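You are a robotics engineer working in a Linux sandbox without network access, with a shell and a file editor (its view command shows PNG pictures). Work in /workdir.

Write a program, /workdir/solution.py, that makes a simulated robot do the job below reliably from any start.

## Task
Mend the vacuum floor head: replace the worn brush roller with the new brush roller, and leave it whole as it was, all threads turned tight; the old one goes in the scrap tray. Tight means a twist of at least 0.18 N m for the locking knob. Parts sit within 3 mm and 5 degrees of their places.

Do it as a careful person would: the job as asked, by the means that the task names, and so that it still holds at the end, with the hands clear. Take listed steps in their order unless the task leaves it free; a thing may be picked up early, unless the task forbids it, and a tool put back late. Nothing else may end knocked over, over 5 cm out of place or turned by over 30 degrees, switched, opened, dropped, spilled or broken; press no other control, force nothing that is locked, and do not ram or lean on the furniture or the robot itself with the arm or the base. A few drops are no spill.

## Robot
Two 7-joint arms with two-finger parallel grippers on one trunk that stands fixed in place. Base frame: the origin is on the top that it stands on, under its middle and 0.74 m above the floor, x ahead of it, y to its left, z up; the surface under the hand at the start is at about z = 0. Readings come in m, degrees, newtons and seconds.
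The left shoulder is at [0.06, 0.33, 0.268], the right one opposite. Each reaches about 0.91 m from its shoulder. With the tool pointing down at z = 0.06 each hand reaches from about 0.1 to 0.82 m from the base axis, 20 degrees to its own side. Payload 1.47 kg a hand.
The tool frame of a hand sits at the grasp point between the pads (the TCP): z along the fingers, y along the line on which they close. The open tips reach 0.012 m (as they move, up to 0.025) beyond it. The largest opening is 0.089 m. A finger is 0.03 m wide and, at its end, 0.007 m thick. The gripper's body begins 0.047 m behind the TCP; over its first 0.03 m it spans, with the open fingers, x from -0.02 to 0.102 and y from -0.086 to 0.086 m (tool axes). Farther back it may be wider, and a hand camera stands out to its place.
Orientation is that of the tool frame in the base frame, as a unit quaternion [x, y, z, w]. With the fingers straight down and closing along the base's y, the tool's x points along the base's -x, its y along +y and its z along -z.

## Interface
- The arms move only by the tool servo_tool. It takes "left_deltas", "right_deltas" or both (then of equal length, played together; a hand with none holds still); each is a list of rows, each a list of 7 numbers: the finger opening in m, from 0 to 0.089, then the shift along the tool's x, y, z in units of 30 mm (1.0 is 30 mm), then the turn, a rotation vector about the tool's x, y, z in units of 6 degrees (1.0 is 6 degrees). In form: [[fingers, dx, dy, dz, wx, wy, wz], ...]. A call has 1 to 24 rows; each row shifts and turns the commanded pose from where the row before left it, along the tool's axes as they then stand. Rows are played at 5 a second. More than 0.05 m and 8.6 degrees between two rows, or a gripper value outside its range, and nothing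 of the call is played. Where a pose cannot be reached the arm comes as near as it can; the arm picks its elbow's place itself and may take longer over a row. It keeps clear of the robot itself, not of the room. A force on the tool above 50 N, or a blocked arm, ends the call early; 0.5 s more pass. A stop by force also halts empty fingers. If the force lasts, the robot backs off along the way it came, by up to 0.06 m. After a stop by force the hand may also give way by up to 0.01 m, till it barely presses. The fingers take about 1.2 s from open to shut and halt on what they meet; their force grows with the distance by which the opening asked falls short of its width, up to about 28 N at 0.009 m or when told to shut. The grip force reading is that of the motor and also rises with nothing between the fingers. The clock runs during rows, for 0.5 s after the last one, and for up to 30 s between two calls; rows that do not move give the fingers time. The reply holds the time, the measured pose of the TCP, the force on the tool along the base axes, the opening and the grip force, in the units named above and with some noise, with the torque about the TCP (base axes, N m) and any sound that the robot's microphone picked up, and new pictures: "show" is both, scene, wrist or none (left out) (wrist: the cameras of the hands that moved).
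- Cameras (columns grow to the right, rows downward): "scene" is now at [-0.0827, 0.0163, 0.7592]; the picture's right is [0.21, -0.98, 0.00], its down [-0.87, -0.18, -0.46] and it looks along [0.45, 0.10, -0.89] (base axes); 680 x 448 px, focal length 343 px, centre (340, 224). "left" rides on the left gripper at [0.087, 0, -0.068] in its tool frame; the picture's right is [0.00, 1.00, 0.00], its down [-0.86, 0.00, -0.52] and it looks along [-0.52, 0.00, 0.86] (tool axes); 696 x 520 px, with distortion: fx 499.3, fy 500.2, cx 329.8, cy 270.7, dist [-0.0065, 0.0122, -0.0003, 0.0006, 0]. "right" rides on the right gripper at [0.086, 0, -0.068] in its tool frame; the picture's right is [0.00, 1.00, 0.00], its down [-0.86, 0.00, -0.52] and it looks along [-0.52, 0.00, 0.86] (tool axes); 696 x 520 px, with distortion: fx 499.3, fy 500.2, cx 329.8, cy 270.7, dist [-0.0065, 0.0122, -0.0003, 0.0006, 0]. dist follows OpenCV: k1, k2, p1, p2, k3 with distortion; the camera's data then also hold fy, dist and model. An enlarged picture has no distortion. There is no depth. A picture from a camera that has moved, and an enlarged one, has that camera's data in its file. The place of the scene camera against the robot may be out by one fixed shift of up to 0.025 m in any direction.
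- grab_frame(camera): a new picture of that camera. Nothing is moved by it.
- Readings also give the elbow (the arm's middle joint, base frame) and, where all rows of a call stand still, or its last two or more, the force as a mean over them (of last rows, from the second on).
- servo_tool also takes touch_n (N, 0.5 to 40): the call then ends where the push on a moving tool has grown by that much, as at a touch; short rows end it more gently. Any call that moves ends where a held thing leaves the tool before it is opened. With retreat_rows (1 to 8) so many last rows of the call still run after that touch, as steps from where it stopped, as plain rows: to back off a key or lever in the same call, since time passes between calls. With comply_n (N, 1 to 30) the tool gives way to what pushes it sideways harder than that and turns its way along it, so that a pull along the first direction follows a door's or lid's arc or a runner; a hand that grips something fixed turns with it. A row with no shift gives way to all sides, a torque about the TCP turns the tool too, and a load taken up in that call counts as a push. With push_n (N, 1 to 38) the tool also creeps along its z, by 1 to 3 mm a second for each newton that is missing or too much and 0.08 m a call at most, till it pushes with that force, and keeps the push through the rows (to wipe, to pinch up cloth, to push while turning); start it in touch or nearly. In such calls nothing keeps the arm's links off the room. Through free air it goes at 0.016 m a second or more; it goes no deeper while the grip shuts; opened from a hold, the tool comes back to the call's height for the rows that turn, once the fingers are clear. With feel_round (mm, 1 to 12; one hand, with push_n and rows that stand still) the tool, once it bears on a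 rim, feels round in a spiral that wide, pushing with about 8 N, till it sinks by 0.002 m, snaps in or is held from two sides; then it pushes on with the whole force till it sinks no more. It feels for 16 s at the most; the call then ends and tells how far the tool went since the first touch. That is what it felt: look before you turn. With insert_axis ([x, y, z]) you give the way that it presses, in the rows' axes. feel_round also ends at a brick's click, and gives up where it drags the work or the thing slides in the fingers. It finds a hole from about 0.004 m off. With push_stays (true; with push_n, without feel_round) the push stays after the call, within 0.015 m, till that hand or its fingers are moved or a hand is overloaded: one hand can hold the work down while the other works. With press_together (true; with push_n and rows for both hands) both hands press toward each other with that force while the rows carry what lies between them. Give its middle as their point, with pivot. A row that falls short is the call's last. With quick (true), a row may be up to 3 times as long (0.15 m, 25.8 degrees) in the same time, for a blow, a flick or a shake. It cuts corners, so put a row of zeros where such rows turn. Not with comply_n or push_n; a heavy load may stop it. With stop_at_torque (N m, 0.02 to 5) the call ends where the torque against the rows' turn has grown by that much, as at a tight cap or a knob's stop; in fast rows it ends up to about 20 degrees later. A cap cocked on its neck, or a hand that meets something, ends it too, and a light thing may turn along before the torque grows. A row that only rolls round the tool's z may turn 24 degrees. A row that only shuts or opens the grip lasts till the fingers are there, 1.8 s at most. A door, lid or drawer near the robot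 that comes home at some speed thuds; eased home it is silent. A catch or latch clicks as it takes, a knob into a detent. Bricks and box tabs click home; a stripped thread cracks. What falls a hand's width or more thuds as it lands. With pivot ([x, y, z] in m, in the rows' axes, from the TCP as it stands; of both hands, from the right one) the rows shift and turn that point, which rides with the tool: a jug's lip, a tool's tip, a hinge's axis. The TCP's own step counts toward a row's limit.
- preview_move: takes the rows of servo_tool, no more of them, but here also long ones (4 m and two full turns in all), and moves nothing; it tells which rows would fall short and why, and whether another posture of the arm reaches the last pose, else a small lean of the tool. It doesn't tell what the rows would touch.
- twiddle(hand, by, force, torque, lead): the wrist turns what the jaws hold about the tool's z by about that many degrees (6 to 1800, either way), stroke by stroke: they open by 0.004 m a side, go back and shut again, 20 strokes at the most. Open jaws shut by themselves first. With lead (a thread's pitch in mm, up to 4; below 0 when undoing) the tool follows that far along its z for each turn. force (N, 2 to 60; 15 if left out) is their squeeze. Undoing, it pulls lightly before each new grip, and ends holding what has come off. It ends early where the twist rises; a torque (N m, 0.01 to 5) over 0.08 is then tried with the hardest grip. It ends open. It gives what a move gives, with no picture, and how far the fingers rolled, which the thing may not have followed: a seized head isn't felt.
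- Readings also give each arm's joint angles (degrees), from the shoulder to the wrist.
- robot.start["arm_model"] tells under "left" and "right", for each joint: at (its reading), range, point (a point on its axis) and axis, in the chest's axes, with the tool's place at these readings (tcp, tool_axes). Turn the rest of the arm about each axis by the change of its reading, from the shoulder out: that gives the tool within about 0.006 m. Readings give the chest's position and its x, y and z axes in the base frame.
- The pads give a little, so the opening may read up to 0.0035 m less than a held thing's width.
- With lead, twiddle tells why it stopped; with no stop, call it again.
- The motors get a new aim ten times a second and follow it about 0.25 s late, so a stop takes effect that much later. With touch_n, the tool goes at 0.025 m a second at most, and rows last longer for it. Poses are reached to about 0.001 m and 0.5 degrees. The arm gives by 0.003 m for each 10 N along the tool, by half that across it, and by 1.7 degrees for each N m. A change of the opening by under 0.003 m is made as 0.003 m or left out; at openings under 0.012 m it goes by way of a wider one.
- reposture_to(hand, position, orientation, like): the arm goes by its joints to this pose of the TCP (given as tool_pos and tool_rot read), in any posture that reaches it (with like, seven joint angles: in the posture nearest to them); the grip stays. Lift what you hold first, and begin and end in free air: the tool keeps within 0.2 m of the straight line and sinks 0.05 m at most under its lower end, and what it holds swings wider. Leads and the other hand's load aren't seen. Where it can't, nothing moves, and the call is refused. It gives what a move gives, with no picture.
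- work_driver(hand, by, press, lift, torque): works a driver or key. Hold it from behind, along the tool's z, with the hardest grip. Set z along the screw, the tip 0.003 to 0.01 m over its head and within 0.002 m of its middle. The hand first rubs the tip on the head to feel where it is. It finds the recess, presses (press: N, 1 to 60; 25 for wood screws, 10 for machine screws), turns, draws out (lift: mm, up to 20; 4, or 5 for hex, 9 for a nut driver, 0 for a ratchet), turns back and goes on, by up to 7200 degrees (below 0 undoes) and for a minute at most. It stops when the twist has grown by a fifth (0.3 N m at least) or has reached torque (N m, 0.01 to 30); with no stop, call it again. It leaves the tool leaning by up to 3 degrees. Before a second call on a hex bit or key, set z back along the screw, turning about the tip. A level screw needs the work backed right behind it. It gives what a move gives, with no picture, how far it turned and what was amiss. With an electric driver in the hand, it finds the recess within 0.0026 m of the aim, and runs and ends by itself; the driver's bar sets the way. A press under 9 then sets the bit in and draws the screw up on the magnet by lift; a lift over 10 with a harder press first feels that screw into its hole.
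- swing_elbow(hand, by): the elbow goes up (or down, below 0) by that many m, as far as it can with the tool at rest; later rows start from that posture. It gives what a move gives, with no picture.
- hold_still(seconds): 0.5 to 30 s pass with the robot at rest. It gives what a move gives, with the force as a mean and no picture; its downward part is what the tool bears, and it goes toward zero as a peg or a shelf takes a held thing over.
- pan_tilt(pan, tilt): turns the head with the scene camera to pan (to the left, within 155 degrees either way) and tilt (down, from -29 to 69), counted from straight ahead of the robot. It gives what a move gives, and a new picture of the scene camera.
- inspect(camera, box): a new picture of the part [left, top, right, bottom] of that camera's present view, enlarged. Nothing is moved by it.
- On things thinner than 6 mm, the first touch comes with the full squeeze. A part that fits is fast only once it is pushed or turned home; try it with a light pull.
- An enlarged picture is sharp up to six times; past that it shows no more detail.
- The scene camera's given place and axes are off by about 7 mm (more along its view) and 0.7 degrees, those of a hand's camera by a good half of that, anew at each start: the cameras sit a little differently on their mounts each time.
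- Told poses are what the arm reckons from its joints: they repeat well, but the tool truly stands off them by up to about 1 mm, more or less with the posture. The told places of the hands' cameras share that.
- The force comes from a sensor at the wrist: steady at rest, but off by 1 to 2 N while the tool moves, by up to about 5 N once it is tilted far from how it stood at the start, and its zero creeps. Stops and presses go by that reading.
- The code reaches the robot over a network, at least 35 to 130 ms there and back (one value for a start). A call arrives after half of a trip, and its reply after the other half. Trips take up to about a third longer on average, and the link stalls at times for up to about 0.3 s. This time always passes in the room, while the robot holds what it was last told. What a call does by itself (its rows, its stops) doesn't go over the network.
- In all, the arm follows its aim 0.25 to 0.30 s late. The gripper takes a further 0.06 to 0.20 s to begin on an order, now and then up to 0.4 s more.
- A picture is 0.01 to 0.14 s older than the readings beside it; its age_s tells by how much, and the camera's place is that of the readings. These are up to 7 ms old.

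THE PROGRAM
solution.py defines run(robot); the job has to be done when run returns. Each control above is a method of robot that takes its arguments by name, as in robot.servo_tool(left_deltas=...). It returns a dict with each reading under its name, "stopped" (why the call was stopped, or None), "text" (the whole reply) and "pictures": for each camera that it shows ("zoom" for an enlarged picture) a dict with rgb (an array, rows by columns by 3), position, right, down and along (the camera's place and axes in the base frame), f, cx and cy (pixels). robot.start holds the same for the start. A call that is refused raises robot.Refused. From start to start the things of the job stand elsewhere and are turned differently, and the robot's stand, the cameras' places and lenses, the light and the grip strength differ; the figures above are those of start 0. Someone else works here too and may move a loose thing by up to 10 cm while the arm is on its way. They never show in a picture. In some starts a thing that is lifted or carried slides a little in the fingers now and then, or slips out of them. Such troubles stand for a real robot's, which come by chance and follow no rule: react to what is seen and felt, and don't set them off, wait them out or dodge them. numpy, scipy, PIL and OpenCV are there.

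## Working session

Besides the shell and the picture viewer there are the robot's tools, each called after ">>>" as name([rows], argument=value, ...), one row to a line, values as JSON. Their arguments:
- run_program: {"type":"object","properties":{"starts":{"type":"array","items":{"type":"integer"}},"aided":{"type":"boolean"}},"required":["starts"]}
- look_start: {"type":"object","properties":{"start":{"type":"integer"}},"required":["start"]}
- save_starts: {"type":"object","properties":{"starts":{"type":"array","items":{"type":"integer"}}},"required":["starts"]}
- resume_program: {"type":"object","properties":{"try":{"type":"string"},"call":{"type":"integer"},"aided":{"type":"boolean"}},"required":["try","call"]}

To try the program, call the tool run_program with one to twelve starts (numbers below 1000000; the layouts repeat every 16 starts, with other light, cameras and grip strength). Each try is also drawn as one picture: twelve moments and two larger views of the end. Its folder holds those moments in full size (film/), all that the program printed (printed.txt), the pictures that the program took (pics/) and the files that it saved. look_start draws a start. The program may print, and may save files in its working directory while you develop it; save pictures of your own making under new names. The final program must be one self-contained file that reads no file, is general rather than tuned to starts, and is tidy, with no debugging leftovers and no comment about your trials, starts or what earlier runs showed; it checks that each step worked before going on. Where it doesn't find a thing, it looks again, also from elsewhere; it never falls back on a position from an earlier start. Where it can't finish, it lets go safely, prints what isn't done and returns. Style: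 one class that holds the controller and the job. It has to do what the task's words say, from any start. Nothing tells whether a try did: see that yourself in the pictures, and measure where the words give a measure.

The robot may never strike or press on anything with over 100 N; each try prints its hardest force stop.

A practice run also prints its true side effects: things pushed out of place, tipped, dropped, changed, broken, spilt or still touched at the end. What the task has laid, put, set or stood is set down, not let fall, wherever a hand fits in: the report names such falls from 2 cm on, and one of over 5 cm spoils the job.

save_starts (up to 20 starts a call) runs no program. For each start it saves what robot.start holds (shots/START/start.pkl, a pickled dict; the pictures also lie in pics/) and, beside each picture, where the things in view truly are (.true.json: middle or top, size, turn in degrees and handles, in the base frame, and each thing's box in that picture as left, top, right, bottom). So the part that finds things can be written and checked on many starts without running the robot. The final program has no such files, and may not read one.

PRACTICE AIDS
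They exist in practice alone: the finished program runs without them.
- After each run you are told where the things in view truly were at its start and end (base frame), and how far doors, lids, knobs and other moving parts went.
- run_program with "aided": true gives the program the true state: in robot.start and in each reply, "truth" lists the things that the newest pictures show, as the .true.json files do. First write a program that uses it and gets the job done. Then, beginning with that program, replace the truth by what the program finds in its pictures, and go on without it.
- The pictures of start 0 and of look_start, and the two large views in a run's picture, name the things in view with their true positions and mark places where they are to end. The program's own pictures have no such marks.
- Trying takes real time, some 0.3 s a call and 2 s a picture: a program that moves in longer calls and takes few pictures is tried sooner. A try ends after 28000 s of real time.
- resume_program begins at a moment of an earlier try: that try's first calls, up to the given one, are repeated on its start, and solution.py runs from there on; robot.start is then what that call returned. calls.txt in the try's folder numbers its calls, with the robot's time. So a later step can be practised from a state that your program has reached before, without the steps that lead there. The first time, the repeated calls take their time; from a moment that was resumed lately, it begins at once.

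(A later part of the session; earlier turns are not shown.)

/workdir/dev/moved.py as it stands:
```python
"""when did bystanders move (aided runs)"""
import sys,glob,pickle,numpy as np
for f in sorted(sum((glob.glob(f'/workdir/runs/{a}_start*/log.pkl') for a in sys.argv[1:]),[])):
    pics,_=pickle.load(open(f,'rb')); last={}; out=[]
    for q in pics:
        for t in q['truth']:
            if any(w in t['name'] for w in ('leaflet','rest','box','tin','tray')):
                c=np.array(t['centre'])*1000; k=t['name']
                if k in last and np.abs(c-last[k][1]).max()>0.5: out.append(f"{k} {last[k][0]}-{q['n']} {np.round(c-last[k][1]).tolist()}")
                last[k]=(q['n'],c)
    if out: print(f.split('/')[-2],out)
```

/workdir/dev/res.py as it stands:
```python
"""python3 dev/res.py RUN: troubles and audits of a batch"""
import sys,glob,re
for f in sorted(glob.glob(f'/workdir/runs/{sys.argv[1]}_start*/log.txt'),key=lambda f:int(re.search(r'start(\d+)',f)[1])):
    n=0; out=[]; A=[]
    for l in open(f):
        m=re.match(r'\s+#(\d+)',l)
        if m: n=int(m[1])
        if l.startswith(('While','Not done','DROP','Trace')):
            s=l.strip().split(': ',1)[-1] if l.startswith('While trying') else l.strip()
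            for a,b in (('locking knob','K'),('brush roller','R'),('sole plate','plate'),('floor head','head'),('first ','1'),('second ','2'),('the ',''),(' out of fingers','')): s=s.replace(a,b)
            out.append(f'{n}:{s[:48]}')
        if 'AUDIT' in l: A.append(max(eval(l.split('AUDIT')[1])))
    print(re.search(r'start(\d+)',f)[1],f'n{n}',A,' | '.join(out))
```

>>> run_program(starts=[32,33,34,35,36,38,40,41,42,43,46,47], aided=true)

```text
start 32: the program ran to its end; ended at 1008 s after 529 calls; force stops 0; side effects: none; picture: runs/032_start32/film.png
truly, at the start (base frame, m): vacuum floor head middle [0.306, 0.059, 0.024], turned -137.0 degrees; new brush roller middle [0.344, 0.428, 0.018], turned -146.0 degrees; sole plate middle [0.284, 0.083, 0.037], turned -137.0 degrees; locking knob middle [0.352, 0.084, 0.039], turned -137.0 degrees; locking knob middle [0.278, 0.016, 0.039], turned -137.0 degrees; worn brush roller middle [0.264, 0.105, 0.026], turned -137.0 degrees; scrap tray top [0.4, -0.26, 0.004], turned -90.0 degrees; brush rest middle [0.412, 0.333, 0.013], turned -84.0 degrees; scrap tray middle [0.4, -0.26, 0.015], turned -90.0 degrees; leaflet middle [0.655, 0.117, 0.133], turned -90.0 degrees; motor filters box middle [0.43, 0.64, 0.07], turned -78.0 degrees
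truly, at the end (base frame, m): vacuum floor head middle [0.303, 0.058, 0.024], turned -137.0 degrees; new brush roller middle [0.26, 0.105, 0.026], turned -137.0 degrees; sole plate middle [0.28, 0.083, 0.037], turned -137.0 degrees; locking knob middle [0.348, 0.083, 0.039], turned 151.0 degrees; locking knob middle [0.275, 0.015, 0.039], turned -24.0 degrees; worn brush roller middle [0.4, -0.265, 0.022], turned 180.0 degrees; scrap tray top [0.4, -0.26, 0.004], turned -90.0 degrees; brush rest middle [0.412, 0.333, 0.013], turned -84.0 degrees; leaflet middle [0.655, 0.117, 0.133], turned -90.0 degrees; scrap tray middle [0.4, -0.26, 0.015], turned -90.0 degrees; motor filters box middle [0.43, 0.64, 0.07], turned -78.0 degrees
While trying to lay the new roller in its seats: the new brush roller doesn't sit in its place
The floor head is mended.

start 33: the program ran to its end; ended at 937 s after 490 calls; force stops 0; side effects: none; picture: runs/032_start33/film.png
truly, at the start (base frame, m): vacuum floor head middle [0.396, 0.097, 0.024], turned -99.0 degrees; new brush roller middle [0.239, 0.385, 0.024], turned 102.0 degrees; sole plate middle [0.363, 0.102, 0.037], turned -99.0 degrees; locking knob middle [0.416, 0.145, 0.039], turned -99.0 degrees; locking knob middle [0.401, 0.046, 0.039], turned -99.0 degrees; worn brush roller middle [0.334, 0.107, 0.026], turned -99.0 degrees; scrap tray top [0.4, -0.26, 0.004], turned -90.0 degrees; motor filters box middle [0.43, 0.64, 0.07], turned -78.0 degrees; scrap tray middle [0.4, -0.26, 0.015], turned -90.0 degrees; leaflet middle [0.66, 0.199, 0.133], turned -91.0 degrees; brush rest middle [0.266, 0.317, 0.013], turned -91.0 degrees; wheel wax tin lid middle [0.41, -0.42, 0.027],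 turned -90.0 degrees
truly, at the end (base frame, m): vacuum floor head middle [0.385, 0.101, 0.024], turned -105.0 degrees; new brush roller middle [0.325, 0.118, 0.026], turned -105.0 degrees; sole plate middle [0.352, 0.11, 0.037], turned -105.0 degrees; locking knob middle [0.411, 0.146, 0.039], turned 40.0 degrees; locking knob middle [0.384, 0.049, 0.039], turned 22.0 degrees; worn brush roller middle [0.399, -0.255, 0.022], turned -180.0 degrees; scrap tray top [0.4, -0.26, 0.004], turned -90.0 degrees; brush rest middle [0.266, 0.317, 0.013], turned -91.0 degrees; leaflet middle [0.66, 0.199, 0.133], turned -91.0 degrees; wheel wax tin lid middle [0.41, -0.42, 0.027], turned -90.0 degrees; wheel wax tin middle [0.41, -0.42, 0.013], turned -90.0 degrees; scrap tray middle [0.4, -0.26, 0.015], turned -90.0 degrees
The floor head is mended.

start 34: the program ran to its end; ended at 695 s after 377 calls; force stops 0; side effects: none; picture: runs/032_start34/film.png
truly, at the start (base frame, m): vacuum floor head middle [0.301, 0.09, 0.024], turned -133.0 degrees; new brush roller middle [0.37, 0.495, 0.018], turned -154.0 degrees; sole plate middle [0.277, 0.113, 0.037], turned -133.0 degrees; locking knob middle [0.345, 0.118, 0.039], turned -133.0 degrees; locking knob middle [0.276, 0.045, 0.039], turned -133.0 degrees; worn brush roller middle [0.255, 0.133, 0.026], turned -133.0 degrees; scrap tray top [0.4, -0.26, 0.004], turned -90.0 degrees; leaflet middle [0.61, 0.039, 0.133], turned -86.0 degrees; motor filters box middle [0.43, 0.64, 0.07], turned -78.0 degrees; brush rest middle [0.39, 0.335, 0.013], turned -90.0 degrees; scrap tray middle [0.4, -0.26, 0.015], turned -90.0 degrees; wheel wax tin lid middle [0.41, -0.42, 0.027], turned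 -90.0 degrees
truly, at the end (base frame, m): vacuum floor head middle [0.303, 0.091, 0.024], turned -128.0 degrees; new brush roller middle [0.37, 0.495, 0.018], turned -154.0 degrees; sole plate middle [0.284, -0.134, 0.009], turned -180.0 degrees; locking knob middle [0.412, -0.02, 0.007], turned 41.0 degrees; locking knob middle [0.299, -0.386, 0.007], turned -33.0 degrees; worn brush roller middle [0.202, -0.088, 0.032], turned -146.0 degrees; scrap tray top [0.401, -0.26, 0.004], turned -90.0 degrees; motor filters box middle [0.43, 0.64, 0.07], turned -78.0 degrees; wheel wax tin lid middle [0.41, -0.42, 0.027], turned -90.0 degrees; wheel wax tin middle [0.41, -0.42, 0.013], turned -90.0 degrees; brush rest middle [0.39, 0.335, 0.013], turned -90.0 degrees
While trying to put the worn roller in the scrap tray: the fingers didn't close on the worn brush roller
Not done: put the worn roller in the scrap tray; lay the new roller in its seats; put the sole plate back; screw the first locking knob on tight; scre

start 35: the program ran to its end; ended at 970 s after 533 calls; force stops 0; side effects: none; picture: runs/032_start35/film.png
truly, at the start (base frame, m): vacuum floor head middle [0.308, 0.078, 0.024], turned -128.0 degrees; new brush roller middle [0.211, 0.454, 0.018], turned 170.0 degrees; sole plate middle [0.282, 0.099, 0.037], turned -128.0 degrees; locking knob middle [0.349, 0.11, 0.039], turned -128.0 degrees; locking knob middle [0.287, 0.031, 0.039], turned -128.0 degrees; worn brush roller middle [0.258, 0.117, 0.026], turned -128.0 degrees; scrap tray top [0.35, -0.26, 0.004], turned -90.0 degrees; brush rest middle [0.34, 0.335, 0.013], turned -90.0 degrees; leaflet middle [0.622, 0.147, 0.133], turned -90.0 degrees; motor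 filters box middle [0.38, 0.64, 0.07], turned -78.0 degrees; scrap tray middle [0.35, -0.26, 0.015], turned -90.0 degrees
truly, at the end (base frame, m): vacuum floor head middle [0.31, 0.075, 0.024], turned -133.0 degrees; new brush roller middle [0.265, 0.117, 0.026], turned -133.0 degrees; sole plate middle [0.286, 0.098, 0.037], turned -133.0 degrees; locking knob middle [0.26, 0.003, 0.04], turned -14.0 degrees; locking knob middle [0.285, 0.03, 0.039], turned 83.0 degrees; worn brush roller middle [0.35, -0.255, 0.022], turned -180.0 degrees; scrap tray top [0.35, -0.26, 0.004], turned -90.0 degrees; scrap tray middle [0.35, -0.26, 0.015], turned -90.0 degrees; brush rest middle [0.34, 0.335, 0.013], turned -90.0 degrees; leaflet middle [0.622, 0.147, 0.133], turned -90.0 degrees; motor filters box middle [0.38, 0.64, 0.07], turned -78.0 degrees
While trying to screw the second locking knob on tight: the fingers meet something beside the second locking knob
Not done: screw the second locking knob on tight

start 36: the program ran to its end; ended at 1016 s after 538 calls; force stops 0; side effects: none; picture: runs/032_start36/film.png
truly, at the start (base frame, m): vacuum floor head middle [0.332, 0.113, 0.024], turned -100.0 degrees; new brush roller middle [0.311, 0.447, 0.022], turned 131.0 degrees; sole plate middle [0.299, 0.119, 0.037], turned -100.0 degrees; locking knob middle [0.353, 0.16, 0.039], turned -100.0 degrees; locking knob middle [0.336, 0.062, 0.039], turned -100.0 degrees; worn brush roller middle [0.27, 0.124, 0.026], turned -100.0 degrees; scrap tray top [0.4, -0.26, 0.004], turned -90.0 degrees; leaflet middle [0.632, 0.208, 0.133], turned -100.0 degrees; brush rest middle [0.373, 0.338, 0.013], turned -89.0 degrees; scrap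 tray middle [0.4, -0.26, 0.015], turned -90.0 degrees; motor filters box middle [0.43, 0.64, 0.07], turned -78.0 degrees
truly, at the end (base frame, m): vacuum floor head middle [0.328, 0.111, 0.024], turned -107.0 degrees; new brush roller middle [0.268, 0.129, 0.026], turned 73.0 degrees; sole plate middle [0.296, 0.121, 0.037], turned -107.0 degrees; locking knob middle [0.355, 0.156, 0.039], turned -5.0 degrees; locking knob middle [0.325, 0.06, 0.039], turned 45.0 degrees; worn brush roller middle [0.397, -0.25, 0.022], turned 180.0 degrees; scrap tray top [0.4, -0.26, 0.004], turned -90.0 degrees; brush rest middle [0.373, 0.338, 0.013], turned -89.0 degrees; leaflet middle [0.632, 0.208, 0.133], turned -100.0 degrees; wheel wax tin lid middle [0.41, -0.42, 0.027], turned -90.0 degrees; wheel wax tin middle [0.41, -0.42, 0.013], turned -90.0 degrees; scrap tray middle [0.4, -0.26, 0.015], turned -90.0 degrees
While trying to screw the second locking knob on tight: the second locking knob isn't where it was
The floor head is mended.

start 38: the program ran to its end; ended at 1248 s after 696 calls; force stops 0; side effects: none; picture: runs/032_start38/film.png
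truly, at the start (base frame, m): vacuum floor head middle [0.2, 0.099, 0.024], turned -66.0 degrees; new brush roller middle [0.341, 0.471, 0.018], turned 148.0 degrees; sole plate middle [0.17, 0.085, 0.037], turned -66.0 degrees; locking knob middle [0.191, 0.15, 0.039], turned -66.0 degrees; locking knob middle [0.232, 0.059, 0.039], turned -66.0 degrees; worn brush roller middle [0.143, 0.073, 0.026], turned -66.0 degrees; scrap tray top [0.3, -0.26, 0.004], turned -90.0 degrees; leaflet middle [0.574, 0.087, 0.133], turned -89.0 degrees; motor filters box middle [0.33, 0.64, 0.07], turned -78.0 degrees; brush rest middle [0.29, 0.335, 0.013], turned -90.0 degrees; scrap tray middle [0.3, -0.26, 0.015], turned -90.0 degrees
truly, at the end (base frame, m): vacuum floor head middle [0.19, 0.106, 0.024], turned -73.0 degrees; new brush roller middle [0.13, 0.088, 0.026], turned 107.0 degrees; sole plate middle [0.158, 0.097, 0.037], turned -73.0 degrees; locking knob middle [0.187, 0.158, 0.039], turned -168.0 degrees; locking knob middle [0.217, 0.062, 0.039], turned 11.0 degrees; worn brush roller middle [0.3, -0.266, 0.022], turned 1.0 degrees; scrap tray top [0.3, -0.26, 0.004], turned -90.0 degrees; brush rest middle [0.29, 0.335, 0.013], turned -90.0 degrees; scrap tray middle [0.3, -0.26, 0.015], turned -90.0 degrees; leaflet middle [0.574, 0.087, 0.133], turned -89.0 degrees; motor filters box middle [0.33, 0.64, 0.07], turned -78.0 degrees
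While trying to screw the second locking knob on tight: the second locking knob is caught
Not done: screw the second locking knob on tight

start 40: the program ran to its end; ended at 1109 s after 572 calls; force stops 0; side effects: none; picture: runs/032_start40/film.png
truly, at the start (base frame, m): vacuum floor head middle [0.313, -0.375, 0.024], turned -55.0 degrees; new brush roller middle [0.241, 0.099, 0.022], turned 84.0 degrees; sole plate middle [0.285, -0.394, 0.037], turned -55.0 degrees; locking knob middle [0.294, -0.327, 0.039], turned -55.0 degrees; locking knob middle [0.352, -0.409, 0.039], turned -55.0 degrees; worn brush roller middle [0.261, -0.411, 0.026], turned -55.0 degrees; scrap tray top [0.35, -0.61, 0.004], turned -90.0 degrees; brush rest middle [0.275, 0.002, 0.013], turned -60.0 degrees; leaflet middle [0.585, -0.307, 0.133], turned -91.0 degrees; wheel wax tin lid middle [0.36, -0.77, 0.027], turned -90.0 degrees; wheel wax tin middle [0.36, -0.77, 0.013], turned -90.0 degrees; scrap tray middle [0.35, -0.61, 0.015], turned -90.0 degrees; motor filters box middle [0.38, 0.29, 0.07], turned -78.0 degrees
truly, at the end (base frame, m): vacuum floor head middle [0.309, -0.372, 0.024], turned -62.0 degrees; new brush roller middle [0.254, -0.402, 0.026], turned 118.0 degrees; sole plate middle [0.28, -0.387, 0.037], turned -62.0 degrees; locking knob middle [0.297, -0.322, 0.039], turned 69.0 degrees; locking knob middle [0.344, -0.41, 0.039], turned -168.0 degrees; worn brush roller middle [0.35, -0.607, 0.022], turned 0.0 degrees; scrap tray top [0.35, -0.61, 0.004], turned -90.0 degrees; leaflet middle [0.585, -0.307, 0.133], turned -91.0 degrees; scrap tray middle [0.35, -0.61, 0.015], turned -90.0 degrees; brush rest middle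 [0.273, 0.002, 0.013], turned -61.0 degrees; motor filters box middle [0.38, 0.29, 0.07], turned -78.0 degrees
While trying to screw the first locking knob on tight: the first locking knob slipped out of the fingers
The floor head is mended.

start 41: the program ran to its end; ended at 1489 s after 808 calls; force stops 0; side effects: none; picture: runs/032_start41/film.png
truly, at the start (base frame, m): vacuum floor head middle [0.25, 0.099, 0.024], turned -114.0 degrees; new brush roller middle [0.486, 0.497, 0.018], turned -17.0 degrees; sole plate middle [0.219, 0.113, 0.037], turned -114.0 degrees; locking knob middle [0.282, 0.14, 0.039], turned -114.0 degrees; locking knob middle [0.241, 0.048, 0.039], turned -114.0 degrees; worn brush roller middle [0.192, 0.125, 0.026], turned -114.0 degrees; scrap tray top [0.4, -0.26, 0.004], turned -90.0 degrees; leaflet middle [0.628, 0.155, 0.133], turned -90.0 degrees; motor filters box middle [0.43, 0.64, 0.07], turned -78.0 degrees; brush rest middle [0.39, 0.335, 0.013], turned -90.0 degrees; scrap tray middle [0.4, -0.26, 0.015], turned -90.0 degrees
truly, at the end (base frame, m): vacuum floor head middle [0.268, 0.053, 0.024], turned -107.0 degrees; new brush roller middle [0.208, 0.072, 0.026], turned -107.0 degrees; sole plate middle [0.236, 0.064, 0.037], turned -108.0 degrees; locking knob middle [0.294, 0.097, 0.039], turned -25.0 degrees; locking knob middle [0.265, 0.002, 0.039], turned 86.0 degrees; worn brush roller middle [0.399, -0.263, 0.022], turned 180.0 degrees; scrap tray top [0.4, -0.26, 0.004], turned -90.0 degrees; brush rest middle [0.39, 0.335, 0.013], turned -90.0 degrees; leaflet middle [0.628, 0.155, 0.133], turned -90.0 degrees; scrap tray middle [0.4, -0.26, 0.015], turned -90.0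 degrees; motor filters box middle [0.43, 0.64, 0.07], turned -78.0 degrees
While trying to screw the first locking knob on tight: it doesn't take the thread
The floor head is mended.

start 42: the program ran to its end; ended at 1015 s after 533 calls; force stops 0; side effects: none; picture: runs/032_start42/film.png
truly, at the start (base frame, m): vacuum floor head middle [0.193, 0.066, 0.024], turned -86.0 degrees; new brush roller middle [0.355, 0.421, 0.018], turned 173.0 degrees; sole plate middle [0.16, 0.063, 0.037], turned -86.0 degrees; locking knob middle [0.202, 0.117, 0.039], turned -86.0 degrees; locking knob middle [0.209, 0.017, 0.039], turned -86.0 degrees; worn brush roller middle [0.13, 0.061, 0.026], turned -86.0 degrees; scrap tray top [0.35, -0.31, 0.004], turned -90.0 degrees; leaflet middle [0.484, -0.032, 0.133], turned -89.0 degrees; brush rest middle [0.34, 0.285, 0.013], turned -90.0 degrees; motor filters box middle [0.38, 0.59, 0.07], turned -78.0 degrees; scrap tray middle [0.35, -0.31, 0.015], turned -90.0 degrees
truly, at the end (base frame, m): vacuum floor head middle [0.187, 0.058, 0.024], turned -93.0 degrees; new brush roller middle [0.125, 0.062, 0.026], turned 87.0 degrees; sole plate middle [0.154, 0.06, 0.037], turned -93.0 degrees; locking knob middle [0.203, 0.107, 0.039], turned -83.0 degrees; locking knob middle [0.197, 0.007, 0.039], turned -12.0 degrees; worn brush roller middle [0.354, -0.308, 0.022], turned 0.0 degrees; scrap tray top [0.35, -0.31, 0.004], turned -90.0 degrees; brush rest middle [0.34, 0.285, 0.013], turned -90.0 degrees; leaflet middle [0.484, -0.032, 0.133], turned -89.0 degrees; motor filters box middle [0.38, 0.59, 0.07], turned -78.0 degrees
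While trying to put the sole plate back: the sole plate isn't where it was
The floor head is mended.

start 43: the program ran to its end; ended at 1232 s after 626 calls; force stops 0; side effects: wj pack floor head was pushed out of place; picture: runs/032_start43/film.png
truly, at the start (base frame, m): vacuum floor head middle [0.309, 0.067, 0.024], turned -128.0 degrees; new brush roller middle [0.296, 0.47, 0.018], turned 5.0 degrees; sole plate middle [0.283, 0.087, 0.037], turned -128.0 degrees; locking knob middle [0.35, 0.098, 0.039], turned -128.0 degrees; locking knob middle [0.288, 0.02, 0.039], turned -128.0 degrees; worn brush roller middle [0.26, 0.106, 0.026], turned -128.0 degrees; scrap tray top [0.4, -0.26, 0.004], turned -90.0 degrees; brush rest middle [0.39, 0.335, 0.013], turned -90.0 degrees; leaflet middle [0.577, 0.02, 0.133], turned -90.0 degrees; scrap tray middle [0.4, -0.26, 0.015], turned -90.0 degrees; motor filters box middle [0.43, 0.64, 0.07], turned -78.0 degrees; wheel wax tin lid middle [0.41, -0.42, 0.027], turned -90.0 degrees; wheel wax tin middle [0.41, -0.42, 0.013], turned -90.0 degrees
truly, at the end (base frame, m): vacuum floor head middle [0.309, 0.058, 0.024], turned -137.0 degrees; new brush roller middle [0.267, 0.103, 0.026], turned 43.0 degrees; sole plate middle [0.287, 0.083, 0.037], turned -137.0 degrees; locking knob middle [0.354, 0.083, 0.039], turned -172.0 degrees; locking knob middle [0.282, 0.015, 0.039], turned 82.0 degrees; worn brush roller middle [0.399, -0.266, 0.022], turned -180.0 degrees; scrap tray top [0.4, -0.26, 0.004], turned -90.0 degrees; leaflet middle [0.577, 0.02, 0.133], turned -90.0 degrees; brush rest middle [0.39, 0.335, 0.013], turned -90.0 degrees; scrap tray middle [0.4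, -0.26, 0.015], turned -90.0 degrees; motor filters box middle [0.413, 0.7, 0.07], turned -122.0 degrees
While trying to screw the second locking knob on tight: the fingers didn't close on the second locking knob
The floor head is mended.

start 46: the program ran to its end; ended at 1182 s after 608 calls; force stops 0; side effects: none; picture: runs/032_start46/film.png
truly, at the start (base frame, m): vacuum floor head middle [0.257, 0.061, 0.024], turned -115.0 degrees; new brush roller middle [0.137, 0.444, 0.018], turned -9.0 degrees; sole plate middle [0.227, 0.075, 0.037], turned -115.0 degrees; locking knob middle [0.289, 0.101, 0.039], turned -115.0 degrees; locking knob middle [0.248, 0.01, 0.039], turned -115.0 degrees; worn brush roller middle [0.2, 0.087, 0.026], turned -115.0 degrees; scrap tray top [0.3, -0.26, 0.004], turned -90.0 degrees; leaflet middle [0.519, 0.176, 0.133], turned -90.0 degrees; brush rest middle [0.29, 0.335, 0.013], turned -90.0 degrees; scrap tray middle [0.3, -0.26, 0.015], turned -90.0 degrees; wheel wax tin lid middle [0.31, -0.42, 0.027], turned -90.0 degrees; motor filters box middle [0.33, 0.64, 0.07], turned -78.0 degrees; wheel wax tin middle [0.31, -0.42, 0.013], turned -90.0 degrees
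truly, at the end (base frame, m): vacuum floor head middle [0.252, 0.057, 0.024], turned -120.0 degrees; new brush roller middle [0.198, 0.089, 0.026], turned -120.0 degrees; sole plate middle [0.223, 0.074, 0.037], turned -120.0 degrees; locking knob middle [0.287, 0.094, 0.039], turned -22.0 degrees; locking knob middle [0.237, 0.007, 0.039], turned -163.0 degrees; worn brush roller middle [0.301, -0.267, 0.022], turned 180.0 degrees; scrap tray top [0.3, -0.26, 0.004], turned -90.0 degrees; leaflet middle [0.519, 0.176, 0.133], turned -90.0 degrees; brush rest middle [0.29, 0.335, 0.013], turned -90.0 degrees; scrap tray middle [0.3, -0.26, 0.015], turned -90.0 degrees; motor filters box middle [0.33, 0.64, 0.07], turned -78.0 degrees
While trying to screw the first locking knob on tight: it doesn't take the thread
The floor head is mended.

start 47: the program ran to its end; ended at 1118 s after 586 calls; force stops 0; side effects: none; picture: runs/032_start47/film.png
truly, at the start (base frame, m): vacuum floor head middle [0.222, 0.076, 0.024], turned -84.0 degrees; sole plate middle [0.189, 0.073, 0.037], turned -84.0 degrees; locking knob middle [0.23, 0.127, 0.039], turned -84.0 degrees; locking knob middle [0.24, 0.028, 0.039], turned -84.0 degrees; worn brush roller middle [0.16, 0.07, 0.026], turned -84.0 degrees; scrap tray top [0.3, -0.26, 0.004], turned -90.0 degrees; leaflet middle [0.519, 0.218, 0.133], turned -90.0 degrees; brush rest middle [0.245, 0.34, 0.013], turned -78.0 degrees; motor filters box middle [0.33, 0.64, 0.07], turned -78.0 degrees
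truly, at the end (base frame, m): vacuum floor head middle [0.217, 0.076, 0.024], turned -84.0 degrees; new brush roller middle [0.155, 0.07, 0.026], turned 95.0 degrees; sole plate middle [0.184, 0.072, 0.037], turned -84.0 degrees; locking knob middle [0.225, 0.127, 0.039], turned 133.0 degrees; locking knob middle [0.235, 0.027, 0.039], turned 48.0 degrees; worn brush roller middle [0.3, -0.254, 0.022], turned 0.0 degrees; scrap tray top [0.3, -0.26, 0.004], turned -90.0 degrees; brush rest middle [0.245, 0.34, 0.013], turned -78.0 degrees; leaflet middle [0.519, 0.218, 0.133], turned -90.0 degrees; motor filters box middle [0.33, 0.64, 0.07], turned -78.0 degrees; scrap tray middle [0.3, -0.26, 0.015], turned -90.0 degrees
While trying to take off the sole plate: the sole plate slipped out of the fingers
The floor head is mended.
```

```bash
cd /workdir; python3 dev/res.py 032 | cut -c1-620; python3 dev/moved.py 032
```

```text
32 n529 [0.28, 0.33] 258:DROP new R | 259:new R slipped | 285:new R doesn't sit in its place
33 n490 [0.26, 0.28] 
34 n377 [] 238:DROP worn R | 239:worn R slipped | 260:DROP worn R | 261:worn R slipped | 275:worn R has been moved | 285:worn R has been moved | 297:worn R has been moved | 307:worn R has been moved | 317:worn R has been moved | 327:worn R has been moved | 337:worn R has been moved | 349:worn R has been moved | 361:worn R has been moved | 372:fingers didn't close on worn R | 377:Not done: put worn roller in scrap tray; lay new
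35 n533 [0.35] 255:DROP new R | 256:new R slipped | 388:DROP 2K | 389:2K slipped | 407:fingers didn't close on 2K | 420:fingers meet something beside 2K | 429:fingers meet something beside 2K | 438:fingers meet something beside 2K | 447:fingers meet something beside 2K | 458:fingers meet something beside 2K | 467:fingers meet something beside 2K | 476:fingers meet something beside 2K | 485:fingers meet something beside 2K | 496:fingers meet something beside 2K | 507:fingers meet something beside 2K | 511:Not done: screw 2K on tight
36 n538 [0.33, 0.32] 244:worn R doesn't sit in its place | 262:DROP new R | 263:new R slipped | 305:DROP plate | 306:plate slipped | 410:2K isn't where it was
38 n696 [0.25] 250:DROP new R | 251:new R slipped | 269:new R slipped | 309:plate slipped | 331:DROP plate | 332:plate slipped | 353:DROP plate | 354:plate slipped | 522:stopped in row 4 (left hand): arm was blocked (a | 540:2K is caught | 553:2K is caught | 566:2K is caught | 579:2K is caught | 592:2K is caught | 605:2K is caught | 618:2K is caught | 631:2K is caught | 644:2K is caught | 657:2K is caught | 670:2K is caught | 674:Not done: screw 2K on tight
40 n572 [0.3, 0.29] 187:plate slipped | 204:DROP plate | 205:plate slipped | 261:DROP new R | 262:new R slipped | 298:plate isn't where it was | 315:plate isn't where it was | 364:DROP 1K | 365:1K slipped
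41 n802 [0.35, 0.3] 268:new R doesn't sit in its place | 302:stopped in row 5 (left hand): arm was blocked (a | 331:stopped in row 5 (left hand): arm was blocked (a | 360:stopped in row 5 (left hand): arm was blocked (a | 391:stopped in row 5 (left hand): arm was blocked (a | 412:DROP new R | 413:new R slipped | 432:head isn't where it was | 432:DROP new R | 433:While letting go: new R slipped | 454:DROP new R | 455:new R slipped | 518:1K slipped | 547:it doesn't take thread
42 n533 [0.31, 0.34] 120:DROP 1K | 121:1K slipped | 228:DROP plate | 229:plate slipped | 267:DROP worn R | 268:worn R slipped | 307:plate isn't where it was
43 n626 [0.3, 0.33] 204:DROP 2K | 205:2K slipped | 222:DROP 2K | 223:2K slipped | 304:DROP new R | 305:new R slipped | 452:it doesn't take thread | 493:fingers didn't close on 2K
46 n608 [0.23, 0.41] 114:DROP 1K | 115:1K slipped | 230:DROP plate | 231:plate slipped | 293:DROP new R | 294:new R slipped | 371:it doesn't take thread
47 n586 [0.25, 0.3] 215:plate slipped | 233:DROP plate | 234:plate slipped | 253:DROP plate | 254:plate slipped | 267:plate isn't where it was | 284:DROP plate | 285:plate slipped
032_start34 ['scrap tray 235-245 [1.0, 0.0, 0.0]']
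032_start40 ['brush rest 258-268 [-2.0, 0.0, 0.0]']
032_start43 ['motor filters box 219-263 [-17.0, 60.0, 0.0]']
```

```bash
cd /workdir && python3 dev/sum.py 032_start43 | sed -n '6,13p' | sed -E 's/( [a-zA-Z0-9]{2}\.[0-9]{2}(\[[^]]*\])?){6,}/ .../g' | cut -c1-300; python3 dev/sum.py 032_start43 240 266 | grep -v "^fit" | cut -c1-130; echo; python3 dev/sum.py 032_start41 258 303 | grep -v "^in_hand\|^>" | awk '!/^fit/ || !f; {f=/^fit/}' | cut -c1-140
```

```text
#130 t243.8 take off the 2K: pick@130 he.85 he.78 s-0.5 he.69 he.68 unscr@141 T T T T T T T T F park@202 2K.99 
   #204 DROP 2K
      
   #205 !! take off the 2K: the 2K slipped out of the fingers
      seek@207 ... pick@211 2K.97 2K.95 s-0.1 2K.90 park@222 
   #222 DROP 2K
      
   #223 !! take off the 2K: the 2K slipped out of the fingers
#240 l n1 (315.5 -79 31.0|105.1 0.2 -0.1) e0.5/0.3 F[0.7 0.2 0.8] Mz0 g0.0256 J3,7 2.8,-15.3
in_hand (-0.6 0 -31.0|0 -0.1 -0.3)
> lift 2K
#241 l n5 {touch_n: 4.5} (315 -79.6 55.9|105.1 0.2 -0.1) e0.8/0.3 F[0.4 -0.1 0.4] Mz01 g0.0256 J3,7 3.2,-15.4
#242 l n2 (314.9 -78.8 99.6|105 -0.2 0.1) e0.9/0.2 F[0.7 0.1 0.3] Mz0.01 g0.0256 J3,7 3.8,-16.1
> park 2K
#243 l n3 (347.7 -131.6 100.1|119.8 0 0.5) e0.3/0.2 F[0.5 -0.2 0.6] Mz0 g0.0256 J3,7 -0.7,-2.9
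#244 l n2 L (347.3 -131.3 99.9|119.7 0 0.5) e0.5/0.3 F[0.4 0.1 0.5] Mz0 g0.0256 J3,7 -0.7,-3
> track_held
in_hand (-0.6 0 -31.0|0 -0.1 -0.3)
> lower
#245 l n2 (347.6 -131.8 70.5|119.7 0 0.5) e0.7/0.3 F[0.2 0.2 0.6] Mz0 g0.0256 J3,7 -0.4,-3
#246 l n16 {touch_n: 3} (347.5 -132.2 31.0|119.7 0 0.5) e8.1/0.3 F[0.4 -0.3 1.0] Mz0 g0.0256 J3,7 0.0,-2.9 STOP15 the force on the
short 0.0
> release
#247 l n1 (347.5 -132.2 31.0|119.7 0 0.5) e0.0/0 F[0.4 0.3 0.6] Mz0 g0.0376 J3,7 -0.1,-2.9
#248 l n3 (347.1 -131.5 70.5|119.7 0 0.5) e0.9/0 F[0.3 0.1 0.6] Mz0 g0.0376 J3,7 0.2,-2.7
> attempt plate take off the plate
> pick plate
#249 l n4 (347.3 -131.4 169.9|120.1 0.2 0.4) e0.8/0.4 F[0.6 0.0 0.7] Mz0 g0.0888 J3,7 0.8,-2
#250 l n7 (339.2 42 189.4|142.8 0.1 0) e1.6/0.4 F[0.7 0.2 0.8] Mz0 g0.0888 J3,7 -4.6,9.6
#251 l repos n0 (340.3 41 189.6|142.2 0.1 -0.1) e0.0/0 F[0.7 0.1 0.5] Mz0 g0.0888 J3,7 0.5,8.2
#252 l n2 L (340.2 41 189.6|142.2 0.1 -0.1) e0.4/0.3 F[0.5 0.1 0.4] Mz0 g0.0888 J3,7 0.4,8.2
#253 l n4 (308 64.2 110.3|143.3 -0.1 -0.2) e0.7/0.3 F[0.6 0.0 0.6] Mz0 g0.0316 J3,7 1.7,10.2
#254 l n2 L (307.3 63.6 110.3|143.3 -0.1 -0.2) e0.4/0.3 F[0.4 -0.1 0.9] Mz0 g0.0316 J3,7 1.8,10.3
> lower
#255 l n1 (307.6 63.2 89.9|143.3 -0.2 -0.2) e0.3/0.3 F[0.2 -0.2 0.6] Mz0 g0.0316 J3,7 2.0,10.4
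#256 l n10 {touch_n: 3} (307.9 63.6 60.1|143.3 -0.2 -0.2) e0.2/0.3 F[0.6 0.0 0.8] Mz0 g0.0316 J3,7 2.1,10.6
short 0.1
#257 l n2 L (307.9 63.5 60.3|143.3 -0.2 -0.2) e0.3/0.3 F[0.6 0.1 0.9] Mz0 g0.0316 J3,7 2.1,10.6
#258 l n1 (308 63.5 60.3|143.3 -0.2 -0.2) e0.4/0.3 F[0.6 0.3 0.8] Mz0 g0.012 J3,7 2.1,10.6
in_hand (-12.3 0 -60.3|180 -0.2 -0.2)
> lift plate
#259 l n5 {touch_n: 4.5} (307.6 63.3 84.8|143.3 -0.1 -0.2) e0.3/0.3 F[0.4 -0.1 -0.1] Mz01 g0.012 J3,7 2.3,10.4
#260 l n1 (307.6 63.6 100.5|143.3 -0.1 -0.2) e0.5/0.3 F[0.6 0.0 -0.1] Mz0 g0.012 J3,7 2.4,10.3
> park plate
#261 l n24 (267 548 99.6|105.4 -0.3 -0.2) e0.8/0.4 F[0.7 0.0 -0.4] Mz01 g0.012 J3,7 -51.8,-95.2
#262 l n1 (264.8 551.5 100.3|105 -0.3 -0.2) e0.4/0.1 F[0.5 0.1 0.0] Mz01 g0.012 J3,7 -52.3,-96.4
#263 l n2 L (264.8 551.5 100.2|105 -0.3 -0.2) e0.3/0.1 F[0.5 0.1 -0.2] Mz01 g0.012 J3,7 -52.4,-96.4
> track_held
in_hand (-12.3 0 -60.3|180 -0.2 -0.2)
> lower
#264 l n2 (264.1 552.1 72.5|105 -0.3 -0.2) e0.8/0.1 F[0.7 0.1 0.0] Mz01 g0.012 J3,7 -57.0,-97.3
#265 l n16 {touch_n: 3} (265 551.6 32.6|104.8 -0.3 -0.2) e8.3/0.2 F[0.1 -0.1 1.1] Mz01 g0.012 J3,7 -66.7,-102 STOP15 the force on 
short 0.3
> release
#266 l n1 (265 551.6 32.5|104.8 -0.3 -0.2) e0.1/0 F[0.4 0.0 0.7] Mz01 g0.0319 J3,7 -66.7,-102.1

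#258 l n5 {touch_n: 4.5} (418.7 516.3 61.3|-17.2 -0.3 0.1) e0.5/0.3 F[0.4 0.0 -0.9] Mz0 g0.0361 J3,7 16.4,137.2
#259 l n2 (418.8 516.4 100.0|-17.2 -0.3 0.1) e0.2/0.3 F[0.7 0.3 -0.8] Mz01 g0.0361 J3,7 16.4,135
#260 l n21 (231.9 226.1 119.8|-111.2 -0.5 0.1) e0.4/0.1 F[0.3 -0.2 -0.7] Mz0 g0.0361 J3,7 25.0,81.2
#261 l n2 L (232.3 226 119.6|-111.2 -0.4 0.2) e0.1/0.2 F[0.2 -0.2 -0.6] Mz0 g0.0361 J3,7 25.0,81.2
fit new R v1 m0.88 (207.7 160.8 100.8|-111.2 0.5 0.1) moved 1.5 err [-0.3 -0.2 -0.2]
#262 l n2 (218 189 109.7|-111.3 -0.5 0.1) e0.6/0.1 F[0.7 0.3 -1.0] Mz0 g0.0361 J3,7 31.7,88
#263 l n2 (218 189 72.4|-111.3 -0.4 0.2) e0.6/0.1 F[0.1 0.3 -0.8] Mz0 g0.0361 J3,7 31.1,90.4
#264 l n9 {touch_n: 3} (218.1 189 47.0|-111.3 -0.5 0.1) e0.4/0.1 F[-0.1 0.4 -0.8] Mz01 g0.0361 J3,7 28.0,92.7
short -0.1
#265 l n1 (218.1 189 47.0|-111.2 -0.4 0.2) e0.4/0.2 F[0.3 0.1 0.6] Mz0 g0.044 J3,7 28.0,92.7
#266 l n3 (218.2 188.8 86.8|-111.2 -0.4 0.2) e0.5/0.2 F[0.6 0.0 0.2] Mz01 g0.044 J3,7 25.5,93.4
#267 l n5 (232.3 226 189.2|-111.2 -0.6 0.4) e1.0/0.5 F[0.7 0.1 0.2] Mz0 g0.0889 J3,7 13.8,86.8
#268 l n2 L (232.4 225.8 189.0|-111.2 -0.5 0.3) e1.2/0.4 F[0.6 0.1 0.2] Mz0 g0.0889 J3,7 13.9,86.8
fit head v1 m0.88 (263.3 96.2 0.0|-21.2 0 0) moved 0.7 err [ 0.6 -0.2 0. ]
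!! lay the new roller in its seats: the new R doesnt sit in its place
#269 l n1 (232.4 225.8 189.0|-111.2 -0.4 0.4) e1.2/0.4 F[0.6 0.3 0.2] Mz0 g0.0889 J3,7 13.9,86.8
#270 l n1 (232.4 225.8 189.0|-111.2 -0.4 0.4) e0.0/0 F[0.7 0.2 0.3] Mz01 g0.0889 J3,7 13.9,86.8
#271 l n16 (392.3 468.9 420.3|179.7 19.7 -0.2) e2.6/0.4 F[1.0 0.4 0.0] Mz02 g0.0889 J3,7 -24.8,-9.4
#272 l repos n0 (390 469.5 419.7|179.8 20 0) e0.0/0 F[0.9 0.9 0.8] Mz04 g0.0889 J3,7 -0.2,-30.1
#273 r n20 (189.9 102.4 286.8|-91.1 20.4 0) e2.8/0.5 F[0.3 -1.1 0.8] Mz0.01 g0.0889 J3,7 44.0,-41.9
#274 r repos n0 (192 103.1 284.5|-91.3 20 0) e0.0/0 F[-0.2 -0.8 0.8] Mz02 g0.0889 J3,7 1.8,-23.2
#275 r n2 L (192 103.1 285.0|-91.3 20 0) e0.2/0 F[0.0 -0.7 0.7] Mz01 g0.0889 J3,7 1.9,-23.3
#276 r n11 (262.2 134.2 276.1|-171.3 -0.1 -0.2) e0.9/0.3 F[0.1 -0.6 0.3] Mz02 g0.0889 J3,7 5.5,58
#277 r n2 L (262.6 134.1 275.8|-171.2 -0.1 -0.1) e0.5/0.2 F[0.1 -0.6 0.3] Mz02 g0.0889 J3,7 5.5,57.9
fit new R v2 m0.90 (192.8 125.3 26.4|68.5 -0.4 0) moved 8.5 err [-0.2 0.3 0.4]
#278 r n9 (228.7 196.9 191.1|-111.9 0.1 0.1) e7.4/0.7 F[-0.3 -0.7 0.2] Mz01 g0.0889 J3,7 8.1,6.2
TEXT [right hand out of reach approached as far as the arm can: row 9 (row 9: the arm would meet the other arm; short by 0.008 m and 1 degre
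REFUSED reposture_to it found no way there; nothing moved
#279 r n2 (229 196.7 191.4|-112 0.2 0.1) e7.8/0.9 F[0.1 -0.9 0.1] Mz02 g0.0889 J3,7 8.1,6.2
#280 r n1 (229 196.7 191.4|-112 0.2 0.1) e7.8/0.9 F[0.0 -0.9 0.2] Mz02 g0.0889 J3,7 8.1,6.2
TEXT [right hand out of reach approached as far as the arm can: row 1 (row 1: the arm would meet the other arm; short by 0.008 m and 1 degre
#281 r n2 (229 196.7 191.4|-112 0.2 0.1) e7.8/0.9 F[0.0 -0.8 0.4] Mz02 g0.0889 J3,7 8.1,6.2
#282 r n1 (229 196.7 191.4|-112 0.2 0.1) e7.8/0.9 F[-0.1 -0.9 0.3] Mz02 g0.0889 J3,7 8.1,6.2
TEXT [right hand out of reach approached as far as the arm can: row 1 (row 1: the arm would meet the other arm; short by 0.008 m and 1 degre
#283 r n2 (229 196.7 191.4|-112 0.2 0.1) e7.8/0.9 F[-0.1 -0.9 0.3] Mz02 g0.0889 J3,7 8.1,6.2
#284 r n2 L (229 196.7 191.4|-112 0.2 0.1) e0.0/0 F[0.1 -0.8 0.3] Mz02 g0.0889 J3,7 8.1,6.2
fit head v1 m0.92 (263 96.9 0.0|-21.4 0 0) moved 0.8 err [0.3 0.5 0. ]
#285 r n5 (209.3 166.5 92.5|-111.5 -0.1 -0.3) e0.4/0.4 F[-0.1 -0.7 -0.2] Mz01 g0.0436 J3,7 8.9,7.2
#286 r n2 L (209.5 166.4 92.8|-111.5 -0.1 -0.3) e0.4/0.4 F[0.0 -0.7 -0.2] Mz01 g0.0436 J3,7 8.9,7.2
fit head v1 m0.90 (263 97.1 0.0|-21.4 0 0) moved 0.2 err [0.3 0.7 0. ]
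#287 r n1 (209 166.4 75.4|-111.5 -0.2 -0.4) e0.6/0.4 F[-0.3 -0.8 0.6] Mz02 g0.0436 J3,7 8.8,7.6
#288 r n10 {touch_n: 3} (209.1 166.5 45.4|-111.5 -0.2 -0.3) e0.5/0.4 F[0.1 -0.5 0.2] Mz01 g0.0436 J3,7 8.5,8.2
short -0.1
#289 r n2 L (209 166.4 45.3|-111.5 -0.1 -0.3) e0.6/0.3 F[0.0 -0.7 0.3] Mz02 g0.0436 J3,7 8.5,8.2
fit head v1 m0.53 (262.8 96 0.0|-21.2 0 0) moved 1.1 err [ 0.1 -0.4 0. ]
#290 r n1 (209.1 166.5 45.4|-111.5 -0.1 -0.3) e0.5/0.3 F[0.1 -0.9 0.6] Mz02 g0.0363 J3,7 8.5,8.2
#291 r n5 {touch_n: 4.5} (208.7 166.2 70.6|-111.5 -0.3 -0.1) e0.9/0.4 F[-0.4 -0.3 -1.0] Mz02 g0.0363 J3,7 8.9,8.1
#292 r n2 (209.6 166.7 99.9|-111.5 -0.3 -0.1) e0.4/0.4 F[-0.3 -1.0 -1.3] Mz01 g0.0363 J3,7 9.5,7.6
#293 r n19 (223.9 203.7 120.1|-111.1 0 -0.3) e0.4/0.1 F[-0.6 -0.7 -1.1] Mz01 g0.0363 J3,7 7.6,6.3
#294 r n2 L (224 203.3 120.2|-111.2 0 -0.4) e0.3/0.1 F[-0.4 -0.8 -1.2] Mz02 g0.0363 J3,7 7.6,6.3
fit new R v1 m1.00 (207.9 162.2 100.6|-111.2 0.2 -0.1) moved 2 err [-0.1 1.2 -0.4]
#295 r n2 (209.6 167.7 110.2|-111.7 -0.5 -0.6) e0.3/0.6 F[-0.2 -0.6 -1.1] Mz01 g0.0363 J3,7 8.2,6.6
#296 r n2 (209.9 168.3 74.7|-111.7 -0.5 -0.5) e1.2/0.5 F[0.2 -0.3 -1.0] Mz02 g0.0363 J3,7 8.1,7.2
#297 r n9 {touch_n: 3} (209.2 167.7 65.9|-111.7 -0.5 -0.5) e17.1/0.5 F[0.0 -0.9 -0.9] Mz02 g0.0363 J3,7 8.1,7.4 STOP5 the force on the tool 
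short 17.1
#298 r n1 (209.1 165.9 73.8|-111.1 0.4 -0.3) e0.5/0.5 F[-0.2 -0.5 -1.1] Mz02 g0.0363 J3,7 8.2,7.1
#299 r n9 {touch_n: 3} (209.5 166.4 48.7|-111.2 0.4 -0.3) e0.3/0.5 F[-0.6 -0.5 -1.2] Mz01 g0.0363 J3,7 8.0,7.6
short -0.1
#300 r n1 (209.5 166.5 48.8|-111.2 0.4 -0.3) e0.3/0.5 F[-0.4 -0.5 0.0] Mz01 g0.0444 J3,7 8.0,7.6
#301 r n3 (208.9 166.1 88.8|-111.1 0.4 -0.3) e0.5/0.5 F[-0.2 -0.7 0.3] Mz02 g0.0444 J3,7 8.9,7
#302 r n5 (219.2 189.8 154.5|-111.1 0.7 -0.2) e38.3/0.8 F[-0.2 -0.1 1.5] Mz0 g0.0889 J3,7 9.7,6.3 STOP5 the arm was blocked (arm near the ot
!! lay the new roller in its seats: STOP5 the arm was blocked (arm near the other arm); the commanded pose is now the measured one
#303 r n1 (218.7 188.7 151.9|-111.1 0.4 -0.3) e2.9/0.4 F[-0.2 -0.6 0.4] Mz01 g0.0889 J3,7 9.7,6.3
```

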